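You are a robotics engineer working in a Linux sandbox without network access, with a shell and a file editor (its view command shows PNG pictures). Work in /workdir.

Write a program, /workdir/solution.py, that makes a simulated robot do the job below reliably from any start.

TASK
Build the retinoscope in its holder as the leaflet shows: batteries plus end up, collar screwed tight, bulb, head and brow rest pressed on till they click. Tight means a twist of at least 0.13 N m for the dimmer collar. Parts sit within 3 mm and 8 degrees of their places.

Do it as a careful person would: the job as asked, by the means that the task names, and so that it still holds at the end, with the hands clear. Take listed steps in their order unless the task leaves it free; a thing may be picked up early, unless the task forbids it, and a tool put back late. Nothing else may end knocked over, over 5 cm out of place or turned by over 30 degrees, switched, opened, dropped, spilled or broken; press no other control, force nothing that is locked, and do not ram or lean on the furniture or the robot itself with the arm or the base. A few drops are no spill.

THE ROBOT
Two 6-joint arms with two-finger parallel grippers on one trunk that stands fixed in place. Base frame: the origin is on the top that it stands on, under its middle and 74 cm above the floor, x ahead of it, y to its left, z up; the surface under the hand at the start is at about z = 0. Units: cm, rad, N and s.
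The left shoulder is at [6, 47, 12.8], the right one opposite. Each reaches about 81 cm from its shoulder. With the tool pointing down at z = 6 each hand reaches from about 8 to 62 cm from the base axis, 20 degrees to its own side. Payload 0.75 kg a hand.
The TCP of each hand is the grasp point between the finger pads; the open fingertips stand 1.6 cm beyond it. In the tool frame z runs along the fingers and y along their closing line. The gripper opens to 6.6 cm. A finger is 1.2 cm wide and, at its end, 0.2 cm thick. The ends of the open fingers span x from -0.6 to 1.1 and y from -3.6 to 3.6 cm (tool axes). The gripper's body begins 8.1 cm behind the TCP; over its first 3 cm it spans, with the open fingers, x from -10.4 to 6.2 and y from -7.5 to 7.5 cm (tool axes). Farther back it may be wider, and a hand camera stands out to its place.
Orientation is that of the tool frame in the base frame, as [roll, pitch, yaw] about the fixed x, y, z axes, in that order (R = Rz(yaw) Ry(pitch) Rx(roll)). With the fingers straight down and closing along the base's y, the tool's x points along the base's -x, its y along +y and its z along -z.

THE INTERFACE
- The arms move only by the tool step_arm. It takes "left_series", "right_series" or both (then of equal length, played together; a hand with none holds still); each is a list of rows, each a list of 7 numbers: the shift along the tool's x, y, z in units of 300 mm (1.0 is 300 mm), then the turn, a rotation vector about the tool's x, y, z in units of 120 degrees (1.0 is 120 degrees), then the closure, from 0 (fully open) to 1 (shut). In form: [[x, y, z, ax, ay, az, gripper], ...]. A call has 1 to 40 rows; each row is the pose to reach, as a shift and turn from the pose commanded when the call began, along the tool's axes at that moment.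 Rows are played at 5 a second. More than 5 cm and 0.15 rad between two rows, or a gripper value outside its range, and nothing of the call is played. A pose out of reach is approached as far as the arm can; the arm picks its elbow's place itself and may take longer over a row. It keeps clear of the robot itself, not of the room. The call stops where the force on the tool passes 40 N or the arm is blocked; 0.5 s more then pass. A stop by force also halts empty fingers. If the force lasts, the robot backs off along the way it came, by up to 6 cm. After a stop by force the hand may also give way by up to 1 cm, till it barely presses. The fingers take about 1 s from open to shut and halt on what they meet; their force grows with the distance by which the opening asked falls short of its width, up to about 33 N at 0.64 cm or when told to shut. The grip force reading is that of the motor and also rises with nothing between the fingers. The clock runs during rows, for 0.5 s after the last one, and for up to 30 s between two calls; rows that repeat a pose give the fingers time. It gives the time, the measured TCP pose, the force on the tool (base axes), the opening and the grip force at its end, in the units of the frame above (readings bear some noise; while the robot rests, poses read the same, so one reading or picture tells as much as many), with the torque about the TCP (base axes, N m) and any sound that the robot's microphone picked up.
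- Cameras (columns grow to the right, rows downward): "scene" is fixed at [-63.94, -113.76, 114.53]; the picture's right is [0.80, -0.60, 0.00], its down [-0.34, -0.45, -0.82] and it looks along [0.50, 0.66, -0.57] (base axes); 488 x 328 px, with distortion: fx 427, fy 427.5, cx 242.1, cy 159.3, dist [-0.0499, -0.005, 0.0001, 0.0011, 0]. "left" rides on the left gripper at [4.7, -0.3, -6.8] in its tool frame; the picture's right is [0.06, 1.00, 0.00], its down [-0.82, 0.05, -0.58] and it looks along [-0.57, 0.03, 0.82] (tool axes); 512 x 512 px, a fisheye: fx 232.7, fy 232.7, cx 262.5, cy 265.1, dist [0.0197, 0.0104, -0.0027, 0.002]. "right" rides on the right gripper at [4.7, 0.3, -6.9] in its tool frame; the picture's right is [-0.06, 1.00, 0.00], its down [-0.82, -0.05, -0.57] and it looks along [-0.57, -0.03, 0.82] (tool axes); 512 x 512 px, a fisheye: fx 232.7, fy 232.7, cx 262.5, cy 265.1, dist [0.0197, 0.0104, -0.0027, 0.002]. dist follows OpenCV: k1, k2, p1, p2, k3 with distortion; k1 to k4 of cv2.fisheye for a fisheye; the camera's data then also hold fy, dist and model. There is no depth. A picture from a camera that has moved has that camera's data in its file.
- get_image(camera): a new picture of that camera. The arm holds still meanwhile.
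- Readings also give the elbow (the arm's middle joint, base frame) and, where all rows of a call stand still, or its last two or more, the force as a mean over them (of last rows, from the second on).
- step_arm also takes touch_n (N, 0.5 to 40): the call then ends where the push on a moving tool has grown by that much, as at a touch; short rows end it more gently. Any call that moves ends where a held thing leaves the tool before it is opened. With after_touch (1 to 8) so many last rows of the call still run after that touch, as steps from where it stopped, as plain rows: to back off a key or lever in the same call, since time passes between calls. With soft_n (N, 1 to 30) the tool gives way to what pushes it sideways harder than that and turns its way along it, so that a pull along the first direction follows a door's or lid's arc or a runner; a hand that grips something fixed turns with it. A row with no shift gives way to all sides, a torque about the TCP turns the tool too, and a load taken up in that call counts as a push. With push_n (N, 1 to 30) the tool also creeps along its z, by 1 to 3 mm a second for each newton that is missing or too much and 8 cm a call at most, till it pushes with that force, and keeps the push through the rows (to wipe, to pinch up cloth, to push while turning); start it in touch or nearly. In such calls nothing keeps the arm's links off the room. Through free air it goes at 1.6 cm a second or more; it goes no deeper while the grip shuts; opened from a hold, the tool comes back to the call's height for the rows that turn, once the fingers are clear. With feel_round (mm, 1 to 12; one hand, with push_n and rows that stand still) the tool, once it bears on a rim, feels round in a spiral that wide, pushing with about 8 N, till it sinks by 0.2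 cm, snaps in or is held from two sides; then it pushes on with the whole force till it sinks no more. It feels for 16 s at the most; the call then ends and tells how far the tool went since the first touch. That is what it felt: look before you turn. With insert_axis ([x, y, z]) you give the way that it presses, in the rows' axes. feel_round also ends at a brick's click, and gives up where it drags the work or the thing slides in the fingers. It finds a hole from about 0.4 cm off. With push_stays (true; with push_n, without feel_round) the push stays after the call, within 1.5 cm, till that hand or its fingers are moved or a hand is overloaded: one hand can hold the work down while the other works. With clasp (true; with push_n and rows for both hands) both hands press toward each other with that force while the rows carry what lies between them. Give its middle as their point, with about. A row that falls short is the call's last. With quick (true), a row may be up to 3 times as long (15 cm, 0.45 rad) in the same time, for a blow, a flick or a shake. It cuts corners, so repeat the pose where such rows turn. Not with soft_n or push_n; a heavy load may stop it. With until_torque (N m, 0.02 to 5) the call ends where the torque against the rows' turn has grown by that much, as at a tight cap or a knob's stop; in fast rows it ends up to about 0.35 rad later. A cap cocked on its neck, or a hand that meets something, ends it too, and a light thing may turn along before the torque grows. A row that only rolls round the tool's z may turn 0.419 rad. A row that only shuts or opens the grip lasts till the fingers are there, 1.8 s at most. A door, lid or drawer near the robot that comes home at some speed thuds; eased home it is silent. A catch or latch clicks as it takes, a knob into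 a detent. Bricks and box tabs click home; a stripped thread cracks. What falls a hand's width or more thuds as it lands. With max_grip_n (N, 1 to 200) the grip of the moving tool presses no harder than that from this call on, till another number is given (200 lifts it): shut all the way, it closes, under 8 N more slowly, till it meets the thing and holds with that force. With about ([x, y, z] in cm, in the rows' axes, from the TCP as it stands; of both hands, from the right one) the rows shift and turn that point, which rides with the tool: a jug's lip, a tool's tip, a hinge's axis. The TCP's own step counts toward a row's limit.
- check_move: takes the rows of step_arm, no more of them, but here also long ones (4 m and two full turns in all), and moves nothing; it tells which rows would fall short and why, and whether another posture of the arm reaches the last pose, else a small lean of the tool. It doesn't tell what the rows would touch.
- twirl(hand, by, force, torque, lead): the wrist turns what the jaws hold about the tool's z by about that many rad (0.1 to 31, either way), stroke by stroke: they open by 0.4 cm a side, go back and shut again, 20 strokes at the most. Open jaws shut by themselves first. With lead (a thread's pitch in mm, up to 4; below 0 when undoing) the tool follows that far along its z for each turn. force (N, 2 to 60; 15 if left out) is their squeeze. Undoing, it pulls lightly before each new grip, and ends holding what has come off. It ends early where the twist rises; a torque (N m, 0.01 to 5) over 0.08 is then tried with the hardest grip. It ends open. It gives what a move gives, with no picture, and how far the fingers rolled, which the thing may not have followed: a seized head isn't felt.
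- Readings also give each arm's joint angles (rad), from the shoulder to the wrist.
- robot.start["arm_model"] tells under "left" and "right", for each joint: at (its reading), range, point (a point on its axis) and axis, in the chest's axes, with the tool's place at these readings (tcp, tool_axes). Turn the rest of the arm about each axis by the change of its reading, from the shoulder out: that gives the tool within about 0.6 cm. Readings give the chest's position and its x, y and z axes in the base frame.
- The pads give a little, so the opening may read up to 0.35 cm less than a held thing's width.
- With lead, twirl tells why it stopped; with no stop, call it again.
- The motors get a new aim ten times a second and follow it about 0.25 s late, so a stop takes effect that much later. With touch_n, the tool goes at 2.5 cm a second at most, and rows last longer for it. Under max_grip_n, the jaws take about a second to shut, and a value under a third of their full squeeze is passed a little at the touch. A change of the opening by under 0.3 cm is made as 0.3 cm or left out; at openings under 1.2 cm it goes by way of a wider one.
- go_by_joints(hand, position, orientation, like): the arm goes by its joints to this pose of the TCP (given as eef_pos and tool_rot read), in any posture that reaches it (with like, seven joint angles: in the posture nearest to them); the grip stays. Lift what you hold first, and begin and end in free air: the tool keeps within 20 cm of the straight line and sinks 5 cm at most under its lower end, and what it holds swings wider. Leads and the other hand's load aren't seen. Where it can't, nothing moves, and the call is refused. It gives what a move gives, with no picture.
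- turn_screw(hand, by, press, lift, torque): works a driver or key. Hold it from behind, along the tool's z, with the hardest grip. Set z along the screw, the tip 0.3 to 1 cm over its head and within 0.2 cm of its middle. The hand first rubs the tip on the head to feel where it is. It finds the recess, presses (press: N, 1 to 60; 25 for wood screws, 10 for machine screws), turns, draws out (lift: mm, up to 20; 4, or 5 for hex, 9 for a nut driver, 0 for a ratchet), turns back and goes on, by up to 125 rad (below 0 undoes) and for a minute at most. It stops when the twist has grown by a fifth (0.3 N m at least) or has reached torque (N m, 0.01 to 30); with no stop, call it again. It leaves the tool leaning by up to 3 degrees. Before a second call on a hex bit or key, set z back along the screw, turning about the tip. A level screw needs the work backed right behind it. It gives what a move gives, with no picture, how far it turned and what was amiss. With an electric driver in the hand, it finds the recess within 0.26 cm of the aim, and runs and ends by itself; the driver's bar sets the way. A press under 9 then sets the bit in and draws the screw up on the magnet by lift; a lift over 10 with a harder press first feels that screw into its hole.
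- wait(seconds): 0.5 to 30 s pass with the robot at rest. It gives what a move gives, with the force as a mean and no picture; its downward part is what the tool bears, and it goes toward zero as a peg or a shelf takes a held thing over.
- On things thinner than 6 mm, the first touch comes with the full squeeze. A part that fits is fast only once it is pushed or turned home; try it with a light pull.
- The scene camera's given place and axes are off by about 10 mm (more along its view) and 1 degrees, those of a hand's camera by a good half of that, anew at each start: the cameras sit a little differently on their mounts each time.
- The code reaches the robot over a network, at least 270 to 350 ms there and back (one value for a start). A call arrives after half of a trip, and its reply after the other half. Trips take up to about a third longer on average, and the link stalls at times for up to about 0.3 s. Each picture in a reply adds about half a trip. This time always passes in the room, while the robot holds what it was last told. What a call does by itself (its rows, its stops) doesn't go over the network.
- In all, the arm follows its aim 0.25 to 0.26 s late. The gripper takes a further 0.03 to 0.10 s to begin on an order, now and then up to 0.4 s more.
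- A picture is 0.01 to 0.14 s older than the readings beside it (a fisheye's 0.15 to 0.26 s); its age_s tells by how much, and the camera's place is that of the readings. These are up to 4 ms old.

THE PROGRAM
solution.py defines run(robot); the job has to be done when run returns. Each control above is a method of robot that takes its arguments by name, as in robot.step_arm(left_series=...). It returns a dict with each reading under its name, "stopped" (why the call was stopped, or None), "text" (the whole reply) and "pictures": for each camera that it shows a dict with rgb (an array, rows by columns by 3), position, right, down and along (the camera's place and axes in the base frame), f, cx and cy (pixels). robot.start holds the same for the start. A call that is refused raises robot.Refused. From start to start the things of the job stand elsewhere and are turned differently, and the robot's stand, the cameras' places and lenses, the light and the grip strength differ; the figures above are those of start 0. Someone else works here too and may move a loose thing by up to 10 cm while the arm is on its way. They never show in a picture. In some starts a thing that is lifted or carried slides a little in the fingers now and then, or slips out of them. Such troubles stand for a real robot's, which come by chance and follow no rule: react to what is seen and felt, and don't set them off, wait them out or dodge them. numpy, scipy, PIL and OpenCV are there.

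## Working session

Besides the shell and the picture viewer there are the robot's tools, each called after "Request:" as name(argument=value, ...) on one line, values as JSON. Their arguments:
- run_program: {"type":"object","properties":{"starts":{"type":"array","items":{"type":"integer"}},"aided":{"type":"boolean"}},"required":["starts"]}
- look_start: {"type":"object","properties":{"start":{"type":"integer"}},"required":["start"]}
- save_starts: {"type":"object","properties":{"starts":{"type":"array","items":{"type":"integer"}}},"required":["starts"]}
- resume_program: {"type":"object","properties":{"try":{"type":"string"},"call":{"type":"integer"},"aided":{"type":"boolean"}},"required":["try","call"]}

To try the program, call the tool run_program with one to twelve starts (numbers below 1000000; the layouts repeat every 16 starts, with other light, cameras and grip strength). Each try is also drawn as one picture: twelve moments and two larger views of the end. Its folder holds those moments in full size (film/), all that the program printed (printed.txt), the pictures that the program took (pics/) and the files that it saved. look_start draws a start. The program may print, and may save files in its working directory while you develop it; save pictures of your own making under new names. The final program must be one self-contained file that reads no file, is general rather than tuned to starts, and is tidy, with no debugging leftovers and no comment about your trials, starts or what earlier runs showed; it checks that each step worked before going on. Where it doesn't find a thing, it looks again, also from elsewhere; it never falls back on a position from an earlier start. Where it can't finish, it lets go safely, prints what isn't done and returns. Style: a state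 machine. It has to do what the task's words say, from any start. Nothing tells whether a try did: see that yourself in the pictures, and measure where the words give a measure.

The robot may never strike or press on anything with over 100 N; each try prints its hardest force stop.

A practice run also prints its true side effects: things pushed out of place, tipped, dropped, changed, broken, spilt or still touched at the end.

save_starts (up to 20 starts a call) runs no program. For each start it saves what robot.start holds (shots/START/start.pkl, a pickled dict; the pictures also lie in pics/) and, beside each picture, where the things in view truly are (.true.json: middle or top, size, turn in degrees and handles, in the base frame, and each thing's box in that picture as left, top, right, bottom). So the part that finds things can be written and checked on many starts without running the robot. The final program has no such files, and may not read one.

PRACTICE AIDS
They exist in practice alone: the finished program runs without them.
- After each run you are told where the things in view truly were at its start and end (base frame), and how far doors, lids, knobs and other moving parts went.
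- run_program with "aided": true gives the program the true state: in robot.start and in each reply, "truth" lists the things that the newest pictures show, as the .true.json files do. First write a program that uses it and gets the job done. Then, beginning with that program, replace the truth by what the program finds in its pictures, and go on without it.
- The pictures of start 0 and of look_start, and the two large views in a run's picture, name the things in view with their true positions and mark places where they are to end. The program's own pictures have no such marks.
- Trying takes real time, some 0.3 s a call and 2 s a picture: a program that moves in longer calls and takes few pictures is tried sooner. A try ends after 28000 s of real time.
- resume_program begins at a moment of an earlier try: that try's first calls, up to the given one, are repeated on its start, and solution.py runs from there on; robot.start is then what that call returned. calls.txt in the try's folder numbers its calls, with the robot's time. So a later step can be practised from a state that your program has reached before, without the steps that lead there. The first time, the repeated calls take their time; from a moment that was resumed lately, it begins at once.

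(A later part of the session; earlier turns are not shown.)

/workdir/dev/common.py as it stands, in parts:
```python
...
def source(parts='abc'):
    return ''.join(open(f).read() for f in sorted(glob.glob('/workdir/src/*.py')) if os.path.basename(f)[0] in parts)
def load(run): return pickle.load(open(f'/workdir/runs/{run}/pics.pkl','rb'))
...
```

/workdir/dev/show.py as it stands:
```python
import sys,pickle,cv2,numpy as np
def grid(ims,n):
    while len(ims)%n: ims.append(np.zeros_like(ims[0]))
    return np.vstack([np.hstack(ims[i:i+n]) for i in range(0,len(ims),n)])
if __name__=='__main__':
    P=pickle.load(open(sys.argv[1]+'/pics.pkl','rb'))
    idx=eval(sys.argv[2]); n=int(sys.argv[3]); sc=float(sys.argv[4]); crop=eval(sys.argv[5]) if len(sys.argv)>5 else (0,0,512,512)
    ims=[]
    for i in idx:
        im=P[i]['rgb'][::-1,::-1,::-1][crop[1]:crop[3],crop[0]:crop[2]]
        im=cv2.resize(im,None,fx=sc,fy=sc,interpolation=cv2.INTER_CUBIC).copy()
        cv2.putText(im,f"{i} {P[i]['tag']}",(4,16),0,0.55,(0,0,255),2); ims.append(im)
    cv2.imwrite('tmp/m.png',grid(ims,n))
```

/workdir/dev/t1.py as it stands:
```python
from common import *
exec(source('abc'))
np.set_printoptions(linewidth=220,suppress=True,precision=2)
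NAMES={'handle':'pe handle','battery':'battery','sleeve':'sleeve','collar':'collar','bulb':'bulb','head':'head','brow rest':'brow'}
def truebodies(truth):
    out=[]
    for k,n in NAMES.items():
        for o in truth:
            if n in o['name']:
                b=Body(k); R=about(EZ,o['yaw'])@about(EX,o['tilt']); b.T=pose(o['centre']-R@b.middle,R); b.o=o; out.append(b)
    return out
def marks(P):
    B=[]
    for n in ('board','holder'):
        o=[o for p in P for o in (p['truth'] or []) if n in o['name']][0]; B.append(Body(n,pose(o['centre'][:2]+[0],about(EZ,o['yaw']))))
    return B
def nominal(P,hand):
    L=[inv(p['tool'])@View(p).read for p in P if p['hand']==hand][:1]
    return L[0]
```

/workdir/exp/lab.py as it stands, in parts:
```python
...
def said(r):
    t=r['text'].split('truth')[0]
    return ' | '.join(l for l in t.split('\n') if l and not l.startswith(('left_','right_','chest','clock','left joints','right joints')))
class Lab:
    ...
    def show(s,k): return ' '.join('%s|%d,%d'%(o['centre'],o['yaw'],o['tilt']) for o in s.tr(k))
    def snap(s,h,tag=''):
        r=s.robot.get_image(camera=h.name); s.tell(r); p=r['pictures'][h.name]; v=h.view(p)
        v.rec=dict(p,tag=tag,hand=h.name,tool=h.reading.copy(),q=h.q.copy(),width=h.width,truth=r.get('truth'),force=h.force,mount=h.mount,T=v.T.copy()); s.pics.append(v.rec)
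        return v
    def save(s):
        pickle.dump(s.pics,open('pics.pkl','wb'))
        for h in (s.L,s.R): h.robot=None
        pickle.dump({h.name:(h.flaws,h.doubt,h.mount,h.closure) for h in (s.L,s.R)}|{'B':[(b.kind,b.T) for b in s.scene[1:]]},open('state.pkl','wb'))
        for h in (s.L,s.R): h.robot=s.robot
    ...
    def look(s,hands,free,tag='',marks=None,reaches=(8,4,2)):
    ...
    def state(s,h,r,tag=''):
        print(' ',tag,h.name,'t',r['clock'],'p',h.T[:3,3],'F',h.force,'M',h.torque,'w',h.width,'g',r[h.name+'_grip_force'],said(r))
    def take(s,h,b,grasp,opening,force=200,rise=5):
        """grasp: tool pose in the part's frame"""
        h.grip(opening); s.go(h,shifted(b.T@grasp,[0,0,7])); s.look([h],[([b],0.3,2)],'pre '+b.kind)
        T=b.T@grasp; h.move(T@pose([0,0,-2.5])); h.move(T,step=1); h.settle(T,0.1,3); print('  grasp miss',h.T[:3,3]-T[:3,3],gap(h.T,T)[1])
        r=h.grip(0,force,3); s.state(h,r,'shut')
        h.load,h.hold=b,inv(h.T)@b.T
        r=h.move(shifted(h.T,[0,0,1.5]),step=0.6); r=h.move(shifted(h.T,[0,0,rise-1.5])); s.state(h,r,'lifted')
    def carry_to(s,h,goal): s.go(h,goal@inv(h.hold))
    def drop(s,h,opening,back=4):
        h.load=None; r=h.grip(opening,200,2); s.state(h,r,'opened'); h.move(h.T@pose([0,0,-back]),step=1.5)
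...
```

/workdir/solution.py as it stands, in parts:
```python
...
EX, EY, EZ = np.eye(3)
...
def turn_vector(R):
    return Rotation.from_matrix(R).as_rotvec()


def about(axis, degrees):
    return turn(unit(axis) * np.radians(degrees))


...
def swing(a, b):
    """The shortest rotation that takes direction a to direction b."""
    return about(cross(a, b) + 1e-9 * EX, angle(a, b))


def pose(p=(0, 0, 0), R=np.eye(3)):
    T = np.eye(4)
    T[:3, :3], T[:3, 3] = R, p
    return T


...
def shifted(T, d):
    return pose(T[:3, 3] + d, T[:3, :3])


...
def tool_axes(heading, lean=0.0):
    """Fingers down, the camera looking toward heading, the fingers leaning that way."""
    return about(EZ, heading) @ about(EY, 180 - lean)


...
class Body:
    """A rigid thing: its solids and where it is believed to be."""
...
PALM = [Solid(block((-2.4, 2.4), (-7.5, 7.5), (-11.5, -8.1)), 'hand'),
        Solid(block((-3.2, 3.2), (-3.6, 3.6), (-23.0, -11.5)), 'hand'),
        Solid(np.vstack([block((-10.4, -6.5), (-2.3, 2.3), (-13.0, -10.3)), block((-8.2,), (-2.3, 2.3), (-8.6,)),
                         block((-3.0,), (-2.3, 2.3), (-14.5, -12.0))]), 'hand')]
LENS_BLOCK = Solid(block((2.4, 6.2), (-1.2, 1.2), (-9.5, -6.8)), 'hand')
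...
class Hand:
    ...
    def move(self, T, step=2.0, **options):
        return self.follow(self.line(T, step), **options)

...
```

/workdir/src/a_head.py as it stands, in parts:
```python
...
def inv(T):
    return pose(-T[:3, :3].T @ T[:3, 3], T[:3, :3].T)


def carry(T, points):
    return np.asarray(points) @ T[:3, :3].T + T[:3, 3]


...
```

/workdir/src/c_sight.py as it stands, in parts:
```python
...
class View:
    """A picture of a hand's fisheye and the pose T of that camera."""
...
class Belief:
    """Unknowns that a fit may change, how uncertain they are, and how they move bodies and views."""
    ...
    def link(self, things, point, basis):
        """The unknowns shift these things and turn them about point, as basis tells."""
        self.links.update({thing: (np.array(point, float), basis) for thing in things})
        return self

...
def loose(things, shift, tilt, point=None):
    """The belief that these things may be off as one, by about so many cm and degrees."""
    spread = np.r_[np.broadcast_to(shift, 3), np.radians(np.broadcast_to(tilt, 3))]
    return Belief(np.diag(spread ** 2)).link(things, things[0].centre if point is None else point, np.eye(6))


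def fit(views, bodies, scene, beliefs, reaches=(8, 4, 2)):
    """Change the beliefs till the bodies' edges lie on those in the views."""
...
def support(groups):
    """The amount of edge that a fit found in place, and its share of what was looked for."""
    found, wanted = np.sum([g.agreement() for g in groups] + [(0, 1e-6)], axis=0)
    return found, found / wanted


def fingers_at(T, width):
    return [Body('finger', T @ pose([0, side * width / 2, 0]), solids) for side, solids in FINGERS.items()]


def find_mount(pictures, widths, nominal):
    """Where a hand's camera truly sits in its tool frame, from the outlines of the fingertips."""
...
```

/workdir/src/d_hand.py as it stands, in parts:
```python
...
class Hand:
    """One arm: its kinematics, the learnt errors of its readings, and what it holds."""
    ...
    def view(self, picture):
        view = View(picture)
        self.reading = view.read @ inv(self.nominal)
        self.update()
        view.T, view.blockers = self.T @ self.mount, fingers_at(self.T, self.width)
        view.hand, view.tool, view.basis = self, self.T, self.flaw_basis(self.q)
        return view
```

Request:
resume_program(try="011_start3", call=28, aided=true)

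```text
start 3: the program ran to its end; ended at 95 s after 24 calls; force stops 0; side effects: scope handle is still touched; picture: runs/012_start3/film.png
truly, at the start (base frame, cm): handle holder middle [15.2, 1.3, 1.7], turned -160.0 degrees; retinoscope handle middle [18.5, -13.0, 6.2], turned -90.0 degrees; battery middle [5.6, -19.3, 3.3], turned 145.0 degrees; battery middle [12.6, -25.1, 3.3], turned -50.0 degrees; focusing sleeve middle [12.5, -19.1, 2.3], turned 90.0 degrees; dimmer collar middle [18.5, -19.0, 2.3], turned -90.0 degrees; retinoscope bulb middle [10.6, -15.7, 1.4], turned -134.0 degrees; retinoscope head middle [18.6, -25.0, 4.2], turned -90.0 degrees; brow rest middle [6.6, -24.6, 1.8], turned -90.0 degrees; retinoscope leaflet middle [54.1, -5.3, 13.3], turned -86.0 degrees; retinoscope board middle [12.5, -19.1, 1.4], turned -90.0 degrees
truly, at the end (base frame, cm): handle holder middle [15.2, 1.3, 1.7], turned -160.0 degrees; retinoscope handle middle [15.1, 1.4, 6.6], turned -98.0 degrees; battery middle [5.6, -19.3, 3.3], turned 145.0 degrees; battery middle [12.6, -25.1, 3.3], turned -50.0 degrees; focusing sleeve middle [12.5, -19.1, 2.3], turned 90.0 degrees; dimmer collar middle [18.5, -19.0, 2.3], turned -90.0 degrees; retinoscope bulb middle [10.6, -15.7, 1.4], turned -134.0 degrees; retinoscope head middle [18.6, -25.0, 4.2], turned -90.0 degrees; brow rest middle [6.6, -24.6, 1.8], turned -90.0 degrees; retinoscope board middle [12.5, -19.1, 1.4], turned -90.0 degrees; orange t-shirt middle [30.2, 43.7, 2.8], its own corners (two of the hem, then the upper outer ends) [[23.9, 45.5, 0.2], [26.7, 36.8, 0.2], [29.8, 34.1, 0.1], [25.8, 51.9, 0.1]], the middle of its top edge [40.1, 41.6, 0.2], 20% lying open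; retinoscope leaflet middle [54.1, -5.3, 13.3], turned -86.0 degrees
rm_model']
  look above right arm moved [0.02 0.05]
    handle moved [ 0.02 -0.02 -0.23] [-0.67  1.11  0.4 ] sup [49.59  0.42] at [15.31  1.41 11.39] tilt 0.8 truth [15.3, 1.4, 11.6]|-99,1
5.5 bottom miss [ 0.01  0.08 -0.29] rot [-0.41 -0.12  0.11] F [1.89 9.62 0.22] M [-0.24  0.11 -0.02]
5.5 bottom miss [-0.19  0.01 -0.32] rot [-0.31  0.37  0.14] F [ 1.17 12.44 -1.79] M [-0.06 -0.03  0.02]
5.5 bottom miss [ 0.17 -0.04 -0.02] rot [ 0.14 -0.17 -0.47] F [ 2.25 12.83 -0.95] M [-0.21  0.09 -0.06]
4.2 bottom miss [0.1  0.04 0.08] rot [-0.02 -0.17  0.09] F [0.57 1.42 3.27] M [-0.28  0.11 -0.04]
4.2 bottom miss [-0.16 -0.09 -0.18] rot [-0.05  0.41  0.03] F [-0.28  3.12  2.74] M [-0.23 -0.02 -0.02]
4.2 bottom miss [-0.1  -0.12 -0.11] rot [-0.23  0.26 -0.05] F [-1.11 -9.19 -3.32] M [0.22 0.07 0.02]
6 bottom miss [ 0.1  -0.07 -0.44] rot [-0.88 -0.07 -0.02] F [ 0.32  1.98 -7.89] M [ 0.26 -0.08  0.01]
6 bottom miss [ 0.06 -0.04  0.03] rot [ 0.15 -0.08 -0.05] F [ 1.84 13.26 -0.64] M [-0.25  0.03 -0.02]
4.0 bottom miss [-0.01  0.03  0.1 ] rot [ 0.31  0.02 -0.04] F [0.7  0.94 3.77] M [-0.22  0.13 -0.05]
4.0 bottom miss [-0.   -0.11 -0.14] rot [-0.21  0.11 -0.06] F [-1.56 -9.52 -2.74] M [ 0.19 -0.07  0.05]
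4.0 bottom miss [0.08 0.02 0.06] rot [-0.2  -0.16  0.17] F [-1.14 -9.92 -2.89] M [ 0.13 -0.03  0.03]
4.0 bottom miss [ 0.02 -0.04 -0.06] rot [-0.28 -0.08 -0.02] F [ 1.89  8.78 -0.12] M [-0.2   0.09 -0.06]
3.7 bottom miss [-0.05  0.02  0.08] rot [ 0.06  0.02 -0.09] F [1.56 8.47 0.19] M [-0.26  0.11 -0.05]
3.4 bottom miss [-0.15 -0.02 -0.08] rot [0.19 0.1  0.25] F [0.23 1.4  3.56] M [-0.19  0.1  -0.07]
3.1 bottom miss [-0.05 -0.   -0.05] rot [ 0.04 -0.16  0.19] F [-0.8  -8.18 -0.47] M [-0.19  0.11 -0.05]
2.8 bottom miss [-0.01  0.11  0.13] rot [0.17 0.01 0.04] F [-0.37  0.55  3.14] M [-0.28  0.04 -0.03]
2.4 bottom miss [0.06 0.07 0.08] rot [ 0.07 -0.06 -0.51] F [-0.29 -0.02  2.15] M [ 0.05  0.16 -0.01]
2.0 bottom miss [-0.07 -0.07 -0.01] rot [-0.17  0.31  0.08] F [-0.42  2.03  3.8 ] M [-0.19 -0.04 -0.01]
1.5 bottom miss [0.02 0.01 0.02] rot [ 0.01 -0.11 -0.09] F [0.36 1.08 4.08] M [-0.29  0.11 -0.11]
1.0 bottom miss [-0.01  0.11  0.05] rot [ 0.08 -0.15  0.51] F [-0.29  1.63  4.69] M [-0.31  0.05 -0.03]
0.5 bottom miss [0.05 0.38 0.53] rot [0.92 0.06 0.  ] F [ 0.42  0.47 10.26] M [-0.35  0.17 -0.08]
  look down right arm moved [0.05 0.09]
    handle moved [-0.03 -0.07  0.  ] [-0.43  0.34  0.1 ] sup [31.12  0.35] at [15.11  1.42  6.42] tilt 0.6 truth [15.1, 1.4, 6.6]|-98,0
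```

```bash
cd /workdir
cat > dev/t10.py <<'E'
from t1 import *
P=load('011_start3')
def pts(T,w):
    B=[Body('p',T,PALM+[LENS_BLOCK])]+fingers_at(T,w)
    return B,np.vstack([carry(b.T,np.vstack([s.points for s in b.solids])) for b in B])
for i in range(8,len(P)-1):
    a,b=P[i],P[i+1]
    if a['hand']=='left' and b['hand']=='right':
        (A,pa),(B,pb)=pts(a['tool'],a['width']),pts(b['tool'],b['width'])
        d=np.linalg.norm(pa[:,None]-pb[None],axis=2); k=np.unravel_index(d.argmin(),d.shape)
        print(a['tag'],a['tool'][:3,3],b['tool'][:3,3],d.min(),carry(inv(a['tool']),pa[k[0]]),carry(inv(b['tool']),pb[k[1]]))
E
python3 dev/t10.py; python3 dev/show.py runs/011_start3 "[8,9,10,11,12,13]" 3 1.1
```

```text
above [19.82 10.25 13.9 ] [14.43  0.69 14.92] 2.0790694881445213 [-10.4   -2.3  -10.75] [-10.4   -1.23 -10.3 ]
near [19.75 10.85 12.5 ] [14.86  0.63 12.97] 1.9998060442720145 [-10.4   -2.3  -10.45] [-10.4   -1.23 -10.3 ]
left [19.95 10.89 12.5 ] [13.92 -1.53 14.92] 5.446551950713867 [-10.4   -2.3  -11.05] [-10.4   -1.53 -10.3 ]
```

View /workdir/tmp/m.png

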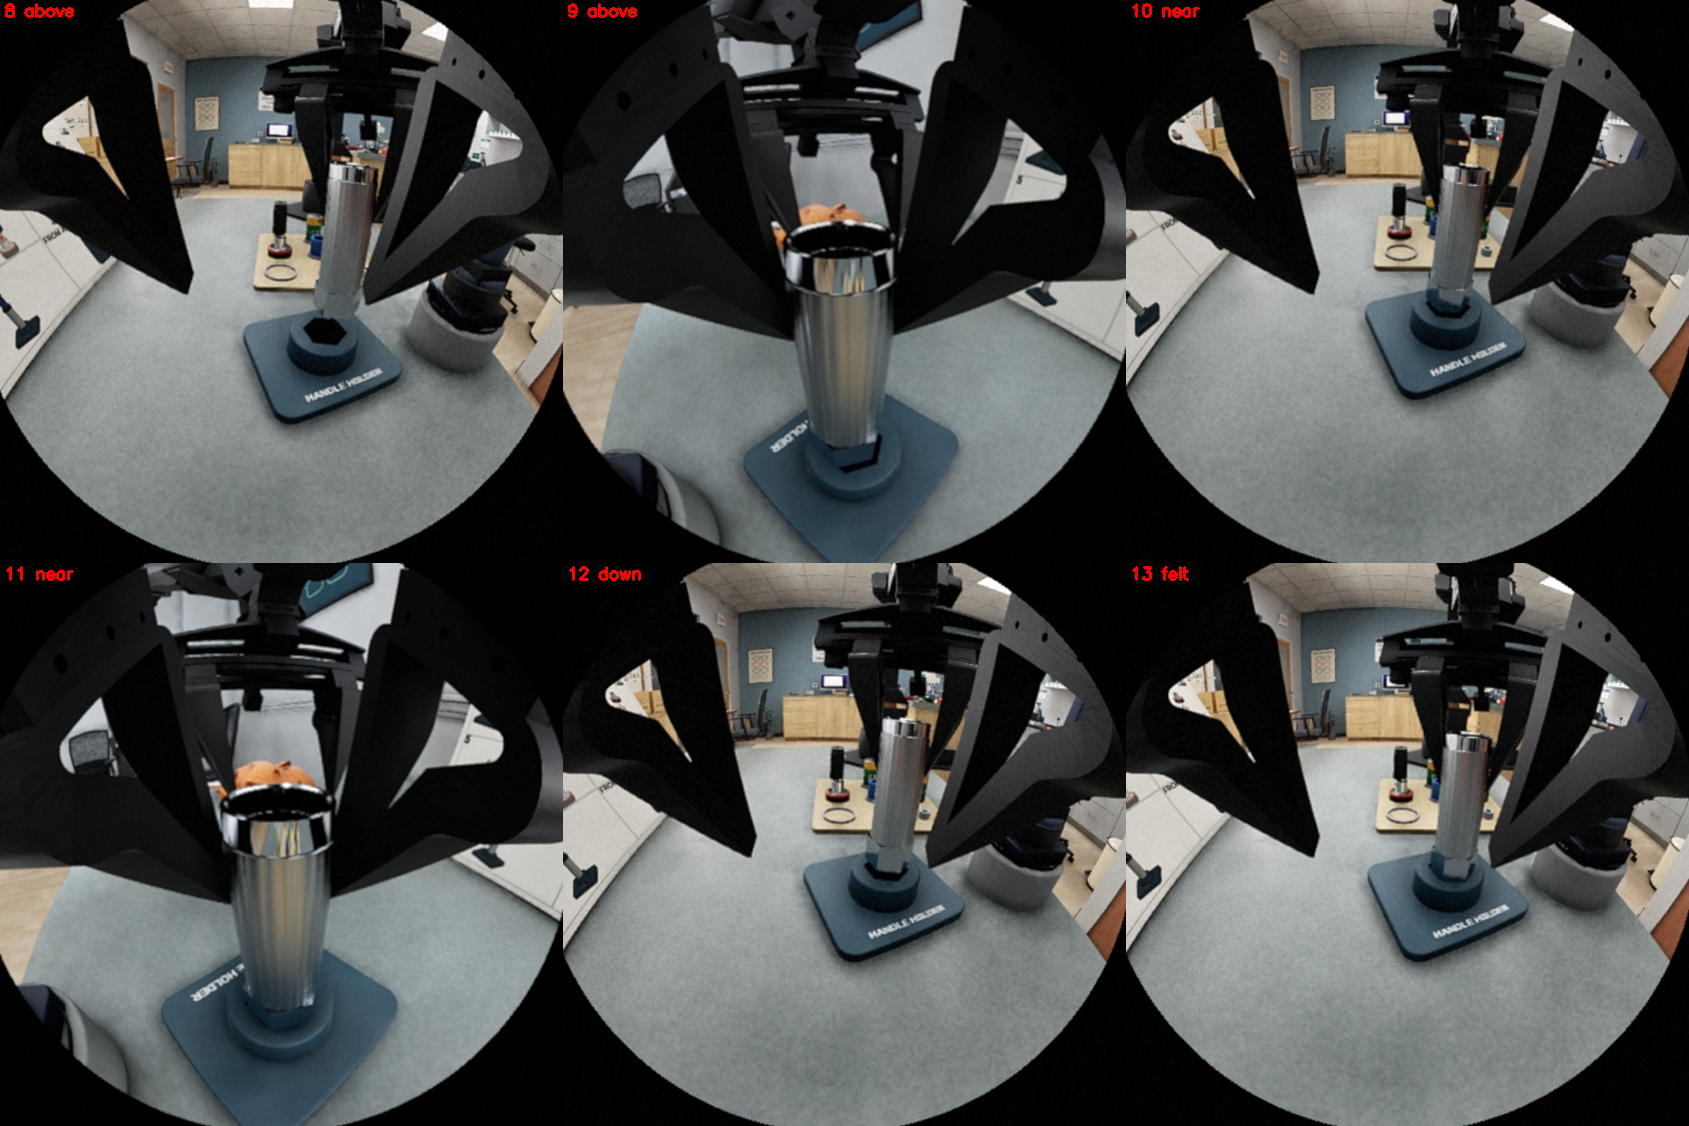

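```bash
cd /workdir; cat >> exp/lab.py <<'E'
    def rep(s,h,goal,tag=''):
        b=h.load; print('  ',tag,'off',b.T[:3,3]-goal[:3,3],'rot',np.degrees(turn_vector(b.T[:3,:3]@goal[:3,:3].T)),'F',h.force,'M',h.torque,'w',h.width)
    def spin(s,b,T):
        return pose(T[:3,3],swing(b.axis,EZ)@b.T[:3,:3])
    def lower(s,h,goal,heights,limit=11,step=0.2):
        for z in heights:
            r=h.move(shifted(goal,[0,0,z])@inv(h.hold),step=step); s.rep(h,goal,'%.2f %s'%(z,said(r)))
            if h.force[2]>limit: break
    def top(s,z): return pose(s.parts['handle'][0].T[:3,3]+[0,0,z])
E
cat > exp/e10.py <<'E'
def run(robot):
    s=Lab(robot,'012_start3'); L,R=s.L,s.R
    try:
        hd=s.parts['handle'][0]; s.snap(R)
        s.drop(R,5.5,7)
        hd.T=pose(s.holder.T[:3,3]+[0,0,1.2],about(EZ,-100))
        s.look([R],[([hd],0.1,1)],'handle in')
        for b in s.parts['battery']:
            g=inv(b.T)@pose(b.T[:3,3]+[0,0,4.7],tool_axes(80,20))
            s.take(R,b,g,4.5,rise=13)
            goal=s.spin(b,s.top(10.8))
            s.carry_to(R,shifted(goal,[0,0,2.5]))
            s.look([R],[([b],0.2,2),([hd],0.05,0.5)],'above')
            goal=s.spin(b,s.top(10.8))
            s.lower(R,goal,(1.2,0.6,0.3,-0.2,-0.8,-1.5,-2.2,-2.8))
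            s.look([R],[([b],0.2,2)],'in')
            s.drop(R,4.5,6); s.snap(R,'after'); print(s.show('battery'))
            b.T=shifted(b.T,[0,0,-3])
        b=s.parts['collar'][0]
        g=inv(b.T)@pose(b.T[:3,3]+[0,0,1.7],tool_axes(80,20))
        s.take(R,b,g,5.5,rise=15)
        goal=s.spin(b,s.top(10.8))
        s.carry_to(R,shifted(goal,[0,0,2.5]))
        s.look([R],[([b],0.2,2),([hd],0.05,0.5)],'above')
        goal=s.spin(b,s.top(10.8))
        s.lower(R,goal,(1.2,0.6,0.3,0,-0.3,-0.6,-0.9,-1.2,-1.5))
        s.look([R],[([b],0.2,2)],'on')
        s.drop(R,5.5,6); s.look([R],[([b],0.2,2)],'after')
    finally: s.save()
E
cat src/*.py exp/lab.py exp/e10.py > solution.py; tail -2 runs/012_start3/calls.txt
```

```text
51 94.0 s step_arm
52 94.3 s get_image
```

Request:
resume_program(try="012_start3", call=51, aided=true)

```text
start 3: the program ran to its end; ended at 205 s after 62 calls; force stops 1, the hardest at 40 N; side effects: none; picture: runs/013_start3/film.png
truly, at the start (base frame, cm): handle holder middle [15.2, 1.3, 1.7], turned -160.0 degrees; retinoscope handle middle [18.5, -13.0, 6.2], turned -90.0 degrees; battery middle [5.6, -19.3, 3.3], turned 145.0 degrees; battery middle [12.6, -25.1, 3.3], turned -50.0 degrees; focusing sleeve middle [12.5, -19.1, 2.3], turned 90.0 degrees; dimmer collar middle [18.5, -19.0, 2.3], turned -90.0 degrees; retinoscope bulb middle [10.6, -15.7, 1.4], turned -134.0 degrees; retinoscope head middle [18.6, -25.0, 4.2], turned -90.0 degrees; brow rest middle [6.6, -24.6, 1.8], turned -90.0 degrees; retinoscope leaflet middle [54.1, -5.3, 13.3], turned -86.0 degrees; retinoscope board middle [12.5, -19.1, 1.4], turned -90.0 degrees
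truly, at the end (base frame, cm): handle holder middle [15.2, 1.3, 1.7], turned -160.0 degrees; retinoscope handle middle [15.2, 1.2, 6.6], turned -100.0 degrees; battery middle [15.3, 19.3, 1.3], turned 170.0 degrees; battery middle [21.2, -7.6, 1.3], turned 111.0 degrees; dimmer collar middle [18.4, -1.8, 2.7], turned -101.0 degrees; retinoscope bulb middle [10.7, -15.6, 1.4], turned -134.0 degrees; brow rest middle [6.6, -24.6, 1.8], turned -90.0 degrees; retinoscope board middle [12.6, -19.0, 1.4], turned -90.0 degrees; orange t-shirt middle [30.2, 43.7, 2.8], its own corners (two of the hem, then the upper outer ends) [[23.9, 45.5, 0.2], [26.7, 36.8, 0.2], [29.8, 34.1, 0.1], [25.8, 51.9, 0.1]], the middle of its top edge [40.1, 41.6, 0.2], 20% lying open; retinoscope leaflet middle [54.1, -5.3, 13.3], turned -86.0 degrees

    handle moved [-0.   -0.03 -0.01] [ 0.35 -0.01  0.  ] sup [15.26  0.38] at [15.17  1.24  6.51] tilt 0.2 truth [15.2, 1.2, 6.6]|-100,0
   1.20  off [0.27 0.59 2.15] rot [ 1.67 -0.17 -0.44] F [ 0.93  4.04 12.69] M [ 0.17 -0.19  0.  ] w 2.45
  look in right arm moved [0.02 0.04]
    battery moved [ 0.01  0.02 -0.01] [ 0.26 -0.26 -0.02] sup [34.26  0.49] at [15.41  1.64 16.45] tilt 2.0 truth [14.7, 3.5, 13.3]|176,73 [15.4, 1.5, 16.8]|-50,1
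  opened right t 162.4 p [15.34  1.17 17.72] F [0.67 1.83 5.43] M [-0.24  0.03  0.06] w 4.54 g 0.0 heard: thud
[14.8, 2.5, 13.4]|165,59 [19.6, -4.4, 1.3]|-72,90
  look pre collar right arm moved [0.09 0.03]
    collar moved [ 0.05  0.09 -0.3 ] [-1.83  0.54  0.01] sup [39.45  0.56] at [ 18.55 -18.91   2.  ] tilt 1.9 truth [18.5, -19.1, 2.3]|-90,0
  grasp miss [0.09 0.18 0.4 ] 0.8821951664559411
  shut right t 181.3 p [ 18.36 -18.64   2.64] F [-3.31 -6.3  10.07] M [ 0.09  0.24 -0.03] w 3.67 g 33.1 stops so far: 1, the hardest at 40 N
  lifted right t 185.8 p [ 18.69 -18.78  17.81] F [ 0.92  1.39 -5.81] M [ 0.28 -0.07 -0.08] w 3.67 g 32.9 stops so far: 1, the hardest at 40 N
  look above right arm moved [0.04 0.09]
    collar moved [-0.15  0.25  0.15] [0.03 1.08 0.03] sup [28.22  0.3 ] at [15.07  1.49 15.91] tilt 0.9 truth [15.0, 1.4, 16.1]|-90,2
    handle moved [-0.01 -0.02 -0.01] [ 0.22 -0.09  0.01] sup [14.84  0.33] at [15.15  1.22  6.49] tilt 0.4 truth [15.2, 1.2, 6.6]|-100,0
   1.20 stops so far: 1, the hardest at 40 N off [-0.    0.51  1.54] rot [0.64 0.   0.25] F [1.63 6.96 7.39] M [-0.17  0.13  0.01] w 3.67
   0.60 stops so far: 1, the hardest at 40 N off [-0.03 -0.14  0.98] rot [ 0.76 -0.17 -0.19] F [1.42 6.65 2.96] M [0.27 0.06 0.01] w 3.65
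   0.30 stops so far: 1, the hardest at 40 N off [-0.08  0.06  0.99] rot [ 0.62 -0.08  0.34] F [-2.05 -9.55  3.74] M [ 0.05 -0.12  0.01] w 3.65
   0.00 stops so far: 1, the hardest at 40 N off [0.08 0.38 1.01] rot [ 1.52 -0.41  0.08] F [-0.18  0.85 15.34] M [-0.38  0.1   0.01] w 3.65
  look on right arm moved [0.02 0.03]
    collar moved [-0.06 -0.14 -0.18] [ 1.06 -0.61  0.07] sup [13.21  0.18] at [15.14  1.31 14.21] tilt 2.8 truth [15.1, 0.9, 14.5]|-80,45
  opened right t 202.1 p [15.17  1.53 14.63] F [-0.36 -2.36 -1.51] M [ 0.21 -0.12  0.03] w 5.55 g 0.1 heard: thud | stops so far: 1, the hardest at 40 N
  look after right arm moved [0.01 0.06]
    collar moved [0.01 0.08 0.04] [0.12 0.01 0.  ] sup [3.   0.04] at [15.15  1.39 14.26] tilt 2.9 truth [18.4, -1.8, 2.7]|-101,120
```

```bash
cd /workdir; head -32 runs/013_start3/printed.txt | cut -c1-200; python3 dev/show.py runs/013_start3 "range(1,9)" 4 0.9
```

```text
['truth', 'pictures', 'arm_model']
  opened right t 97.2 p [15.07  1.38 10.18] F [-0.53 -1.37 -0.89] M [ 0.14 -0.08  0.03] w 5.49 g 0.0 
  look handle in right arm moved [0.02 0.1 ]
    handle moved [-0.   -0.01 -0.09] [-0.25 -0.12  0.  ] sup [37.7   0.49] at [15.16  1.27  6.52] tilt 0.3 truth [15.2, 1.3, 6.6]|-98,0
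  look pre battery right arm moved [0.16 0.17]
    battery moved [-0.01  0.01 -0.26] [-1.25  0.53  0.  ] sup [26.4   0.52] at [  5.59 -19.29   3.04] tilt 1.4 truth [5.6, -19.3, 3.3]|145,0 [12.6, -25.1, 3.3]|-50,0
  grasp miss [-0.02  0.04  0.01] 0.4885190210013003
  shut right t 110.5 p [  5.58 -19.17   5.32] F [-0.64  1.34  7.17] M [-0.42  0.03 -0.09] w 2.45 g 32.8 
  lifted right t 114.8 p [  5.65 -19.27  18.37] F [-0.45  1.25 -6.31] M [ 0.25 -0.02  0.04] w 2.43 g 33.7 
  look above right arm moved [0.06 0.07]
    battery moved [ 0.01  0.21 -0.29] [ 1.01 -0.13  0.01] sup [44.85  0.58] at [14.87  1.52 16.35] tilt 0.9 truth [14.8, 1.4, 16.6]|143,1 [12.6, -25.1, 3.3]|-50,0
    handle moved [ 0.01 -0.   -0.  ] [ 0.04  0.12 -0.  ] sup [15.8   0.36] at [15.17  1.27  6.52] tilt 0.2 truth [15.2, 1.3, 6.6]|-98,0
   1.20  off [0.04 0.11 1.07] rot [-0.41  0.04  0.18] F [-0.76 -1.79  1.5 ] M [ 0.1   0.07 -0.03] w 2.43
   0.60  off [ 0.11 -0.04  0.28] rot [-0.19 -0.15 -0.01] F [ 2.5  13.82  1.34] M [-0.26  0.12  0.01] w 2.43
   0.30  off [-0.05 -0.09  0.21] rot [-0.13  0.23 -0.03] F [ 2.77 14.52  1.41] M [-0.25 -0.05  0.01] w 2.43
   -0.20  off [ 0.16  0.03 -0.04] rot [ 0.21 -0.3  -0.09] F [0.58 1.8  3.56] M [-0.16  0.12 -0.01] w 2.43
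   -0.80  off [ 0.17  0.3  -0.19] rot [ 0.89 -0.39 -0.03] F [ 1.01  3.46 11.52] M [-0.47 -0.11  0.04] w 2.45
  look in right arm moved [0.03 0.02]
    battery moved [ 0.03  0.01 -0.03] [-1.67 -0.69  0.17] sup [33.09  0.56] at [15.33  1.42 14.09] tilt 1.3 truth [15.3, 1.2, 14.4]|143,3 [12.6, -25.1, 3.3]|-50,0
  opened right t 130.3 p [15.18  1.25 16.12] F [0.19 1.26 4.83] M [ 0.03 -0.09 -0.04] w 4.54 g 0.0 
[15.1, 2.0, 13.8]|148,22 [12.6, -25.1, 3.3]|-50,0
  look pre battery right arm moved [0.05 0.11]
    battery moved [-0.08  0.07 -0.3 ] [-1.35  1.17 -0.02] sup [25.71  0.51] at [ 12.52 -25.03   3.  ] tilt 1.8 truth [15.1, 2.0, 13.8]|148,22 [12.6, -25.1, 3.3]|-50,0
  grasp miss [ 0.07 -0.04 -0.03] 0.17735398133891891
  shut right t 149.0 p [ 12.59 -24.98   5.22] F [ 0.06 -2.09  0.75] M [-0.13  0.06  0.  ] w 2.43 g 33.5 
  lifted right t 153.3 p [ 12.46 -25.11  18.19] F [ 0.39  0.78 -5.99] M [ 0.25 -0.02 -0.03] w 2.45 g 32.9 
  look above right arm moved [0.03 0.01]
    battery moved [0.11 0.26 0.06] [ 1.64 -1.2   0.04] sup [36.88  0.52] at [15.44  1.7  16.86] tilt 1.9 truth [14.8, 3.0, 13.3]|-163,94 [15.4, 1.6, 17.2]|-50,1
    handle moved [-0.   -0.03 -0.01] [ 0.35 -0.01  0.  ] sup [15.26  0.38] at [15.17  1.24  6.51] tilt 0.2 truth [15.2, 1.2, 6.6]|-100,0
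   1.20  off [0.27 0.59 2.15] rot [ 1.67 -0.17 -0.44] F [ 0.93  4.04 12.69] M [ 0.17 -0.19  0.  ] w 2.45
  look in right arm moved [0.02 0.04]
    battery moved [ 0.01  0.02 -0.01] [ 0.26 -0.26 -0.02] sup [34.26  0.49] at [15.41  1.64 16.45] tilt 2.0 truth [14.7, 3.5, 13.3]|176,73 [15.4, 1.5, 16.8]|-50,1
```

View /workdir/tmp/m.png

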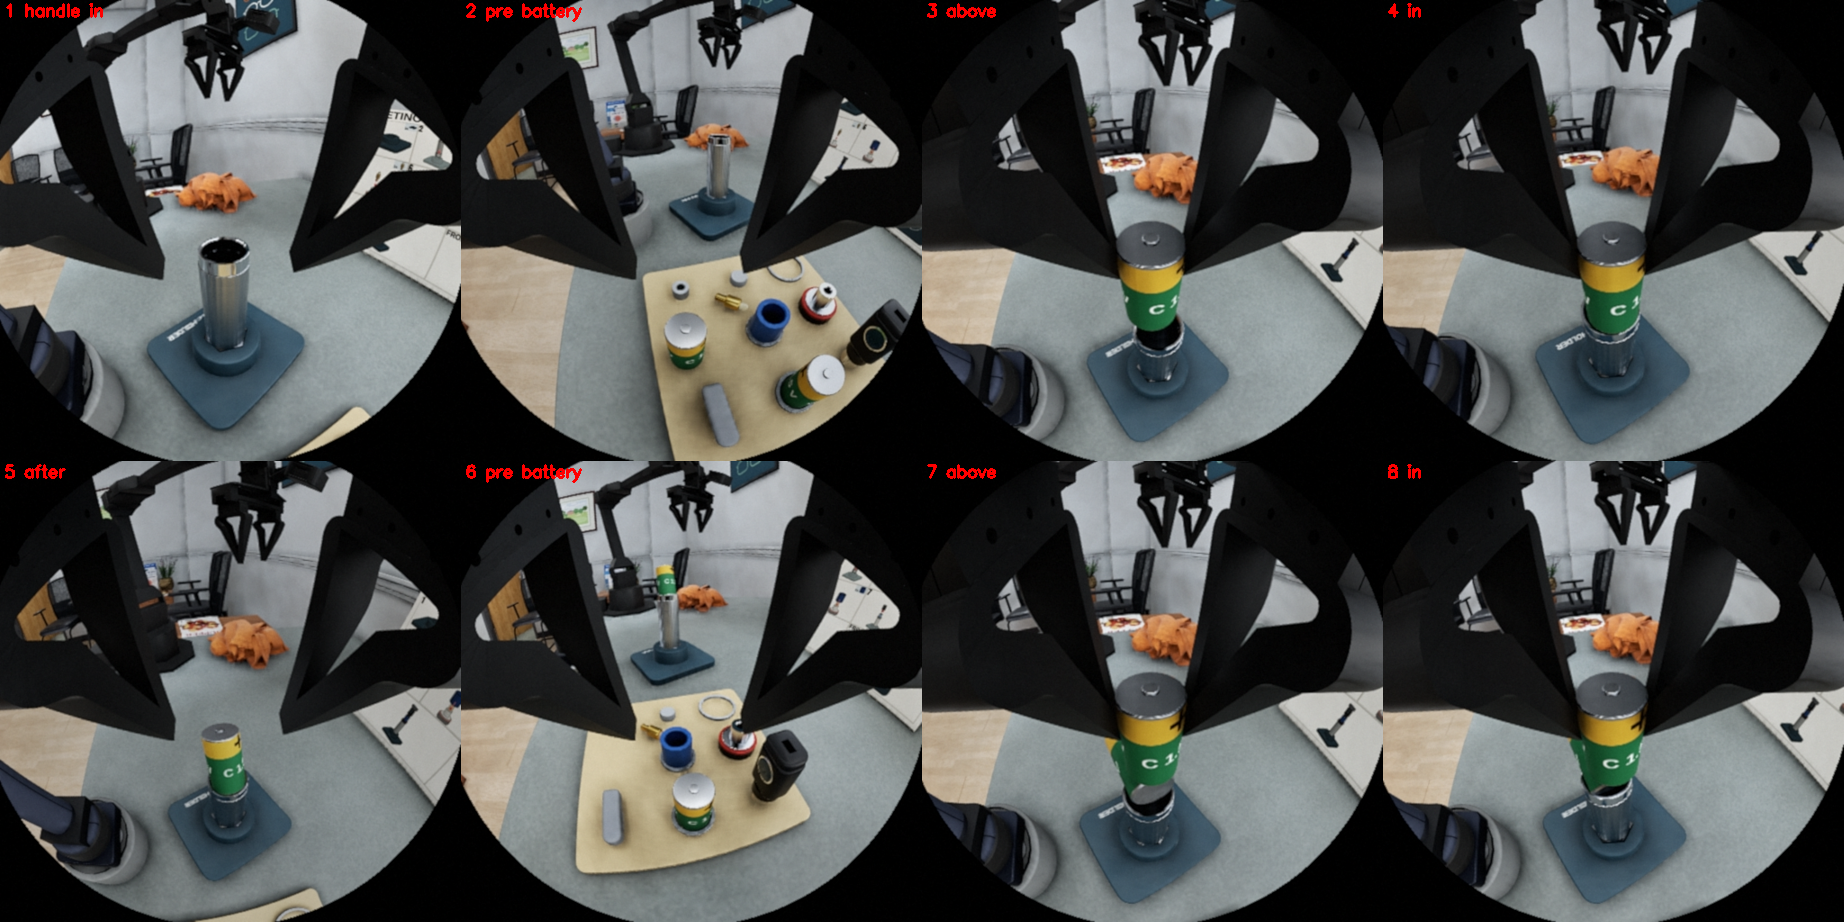

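```bash
cd /workdir
cat > dev/cal.py <<'E'
"""calibrate the views of a dataset run (truth-seeded); cache poses in tmp/cal_RUN.pkl"""
from t1 import *
exec(source('d'))
def hands_for(run):
    class F: start=pickle.load(open(f'/workdir/shots/{int(run.split("start")[1])%16}/start.pkl','rb'))
    return {n:Hand(F,n) for n in ('left','right')}
def alltruth(P):
    T={}
    for p in P:
        for o in p['truth'] or []: T[o['name'],tuple(o['centre'])]=o
    return list(T.values())
def calibrate(run):
    P=load(run); H=hands_for(run); B=marks(P); parts=truebodies(alltruth(P)); V=[]
    for n,h in H.items():
        S=[p for p in P if p['hand']==n]; h.nominal=h.mount=nominal(P,n)
        ok=[p for p in S if p['width']>1][:5]; h.mount=find_mount(ok,[p['width'] for p in ok],h.nominal)
        for p in S:
            if p['tag'] in('start','half') or p['width']<1: continue
            h.q,h.width=p['q'],p['width']; v=h.view(p); v.p=p; V.append(v)
    bel={n:Belief(h.doubt) for n,h in H.items()}
    for v in V: bel[v.hand.name].link([v]+v.blockers,v.tool[:3,3],v.basis)
    fit(V[::max(1,len(V)//12)],B,B+parts,list(bel.values()),(30,22,14,8,4))
    G=fit(V,B,B+parts,list(bel.values())+[loose([v]+v.blockers,0.04,0.1) for v in V]+[loose([b],(0.04,0.04,1e-3),(1e-2,1e-2,0.4)) for b in B],(4,3,2))
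    sup=[support([g for g in G if g.view is v])[1] for v in V]; print(run,np.min(sup).round(2),np.median(sup).round(2))
    pickle.dump(dict(views=[([i for i,p in enumerate(P) if p is v.p][0],v.T,v.hand.mount,q) for v,q in zip(V,sup)],marks=[b.T for b in B]),open(f'/workdir/tmp/cal_{run}.pkl','wb'))
def calibrated(run):
    P=load(run); D=pickle.load(open(f'/workdir/tmp/cal_{run}.pkl','rb')); V=[]
    for i,T,M,q in D['views']:
        if q>0.33:
            v=View(P[i]); v.T=T; v.p=P[i]; v.i=i; v.blockers=fingers_at(T@inv(M),P[i]['width']); V.append(v)
    return V,[Body(k,T) for k,T in zip(('board','holder'),D['marks'])],truebodies(alltruth(P))
RUNS=[f'005_start{n}' for n in (0,1,2,4,5,6,7,8,9,11,12,13)]+[f'009_start{n}' for n in (3,10,14,15)]
if __name__=='__main__':
    for r in (sys.argv[1:] or RUNS): calibrate(r)
E
python3 dev/cal.py; python3 dev/show.py runs/013_start3 "[10,11,12,13]" 4 1.7 "(120,120,380,380)"
```

```text
005_start0 0.47 0.56
005_start1 0.5 0.57
005_start2 0.59 0.61
005_start4 0.53 0.59
005_start5 0.51 0.59
005_start6 0.59 0.63
005_start7 0.54 0.6
005_start8 0.49 0.6
005_start9 0.56 0.6
005_start11 0.56 0.63
005_start12 0.45 0.54
005_start13 0.55 0.62
009_start3 0.45 0.54
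009_start10 0.29 0.48
009_start14 0.44 0.56
009_start15 0.44 0.53
```

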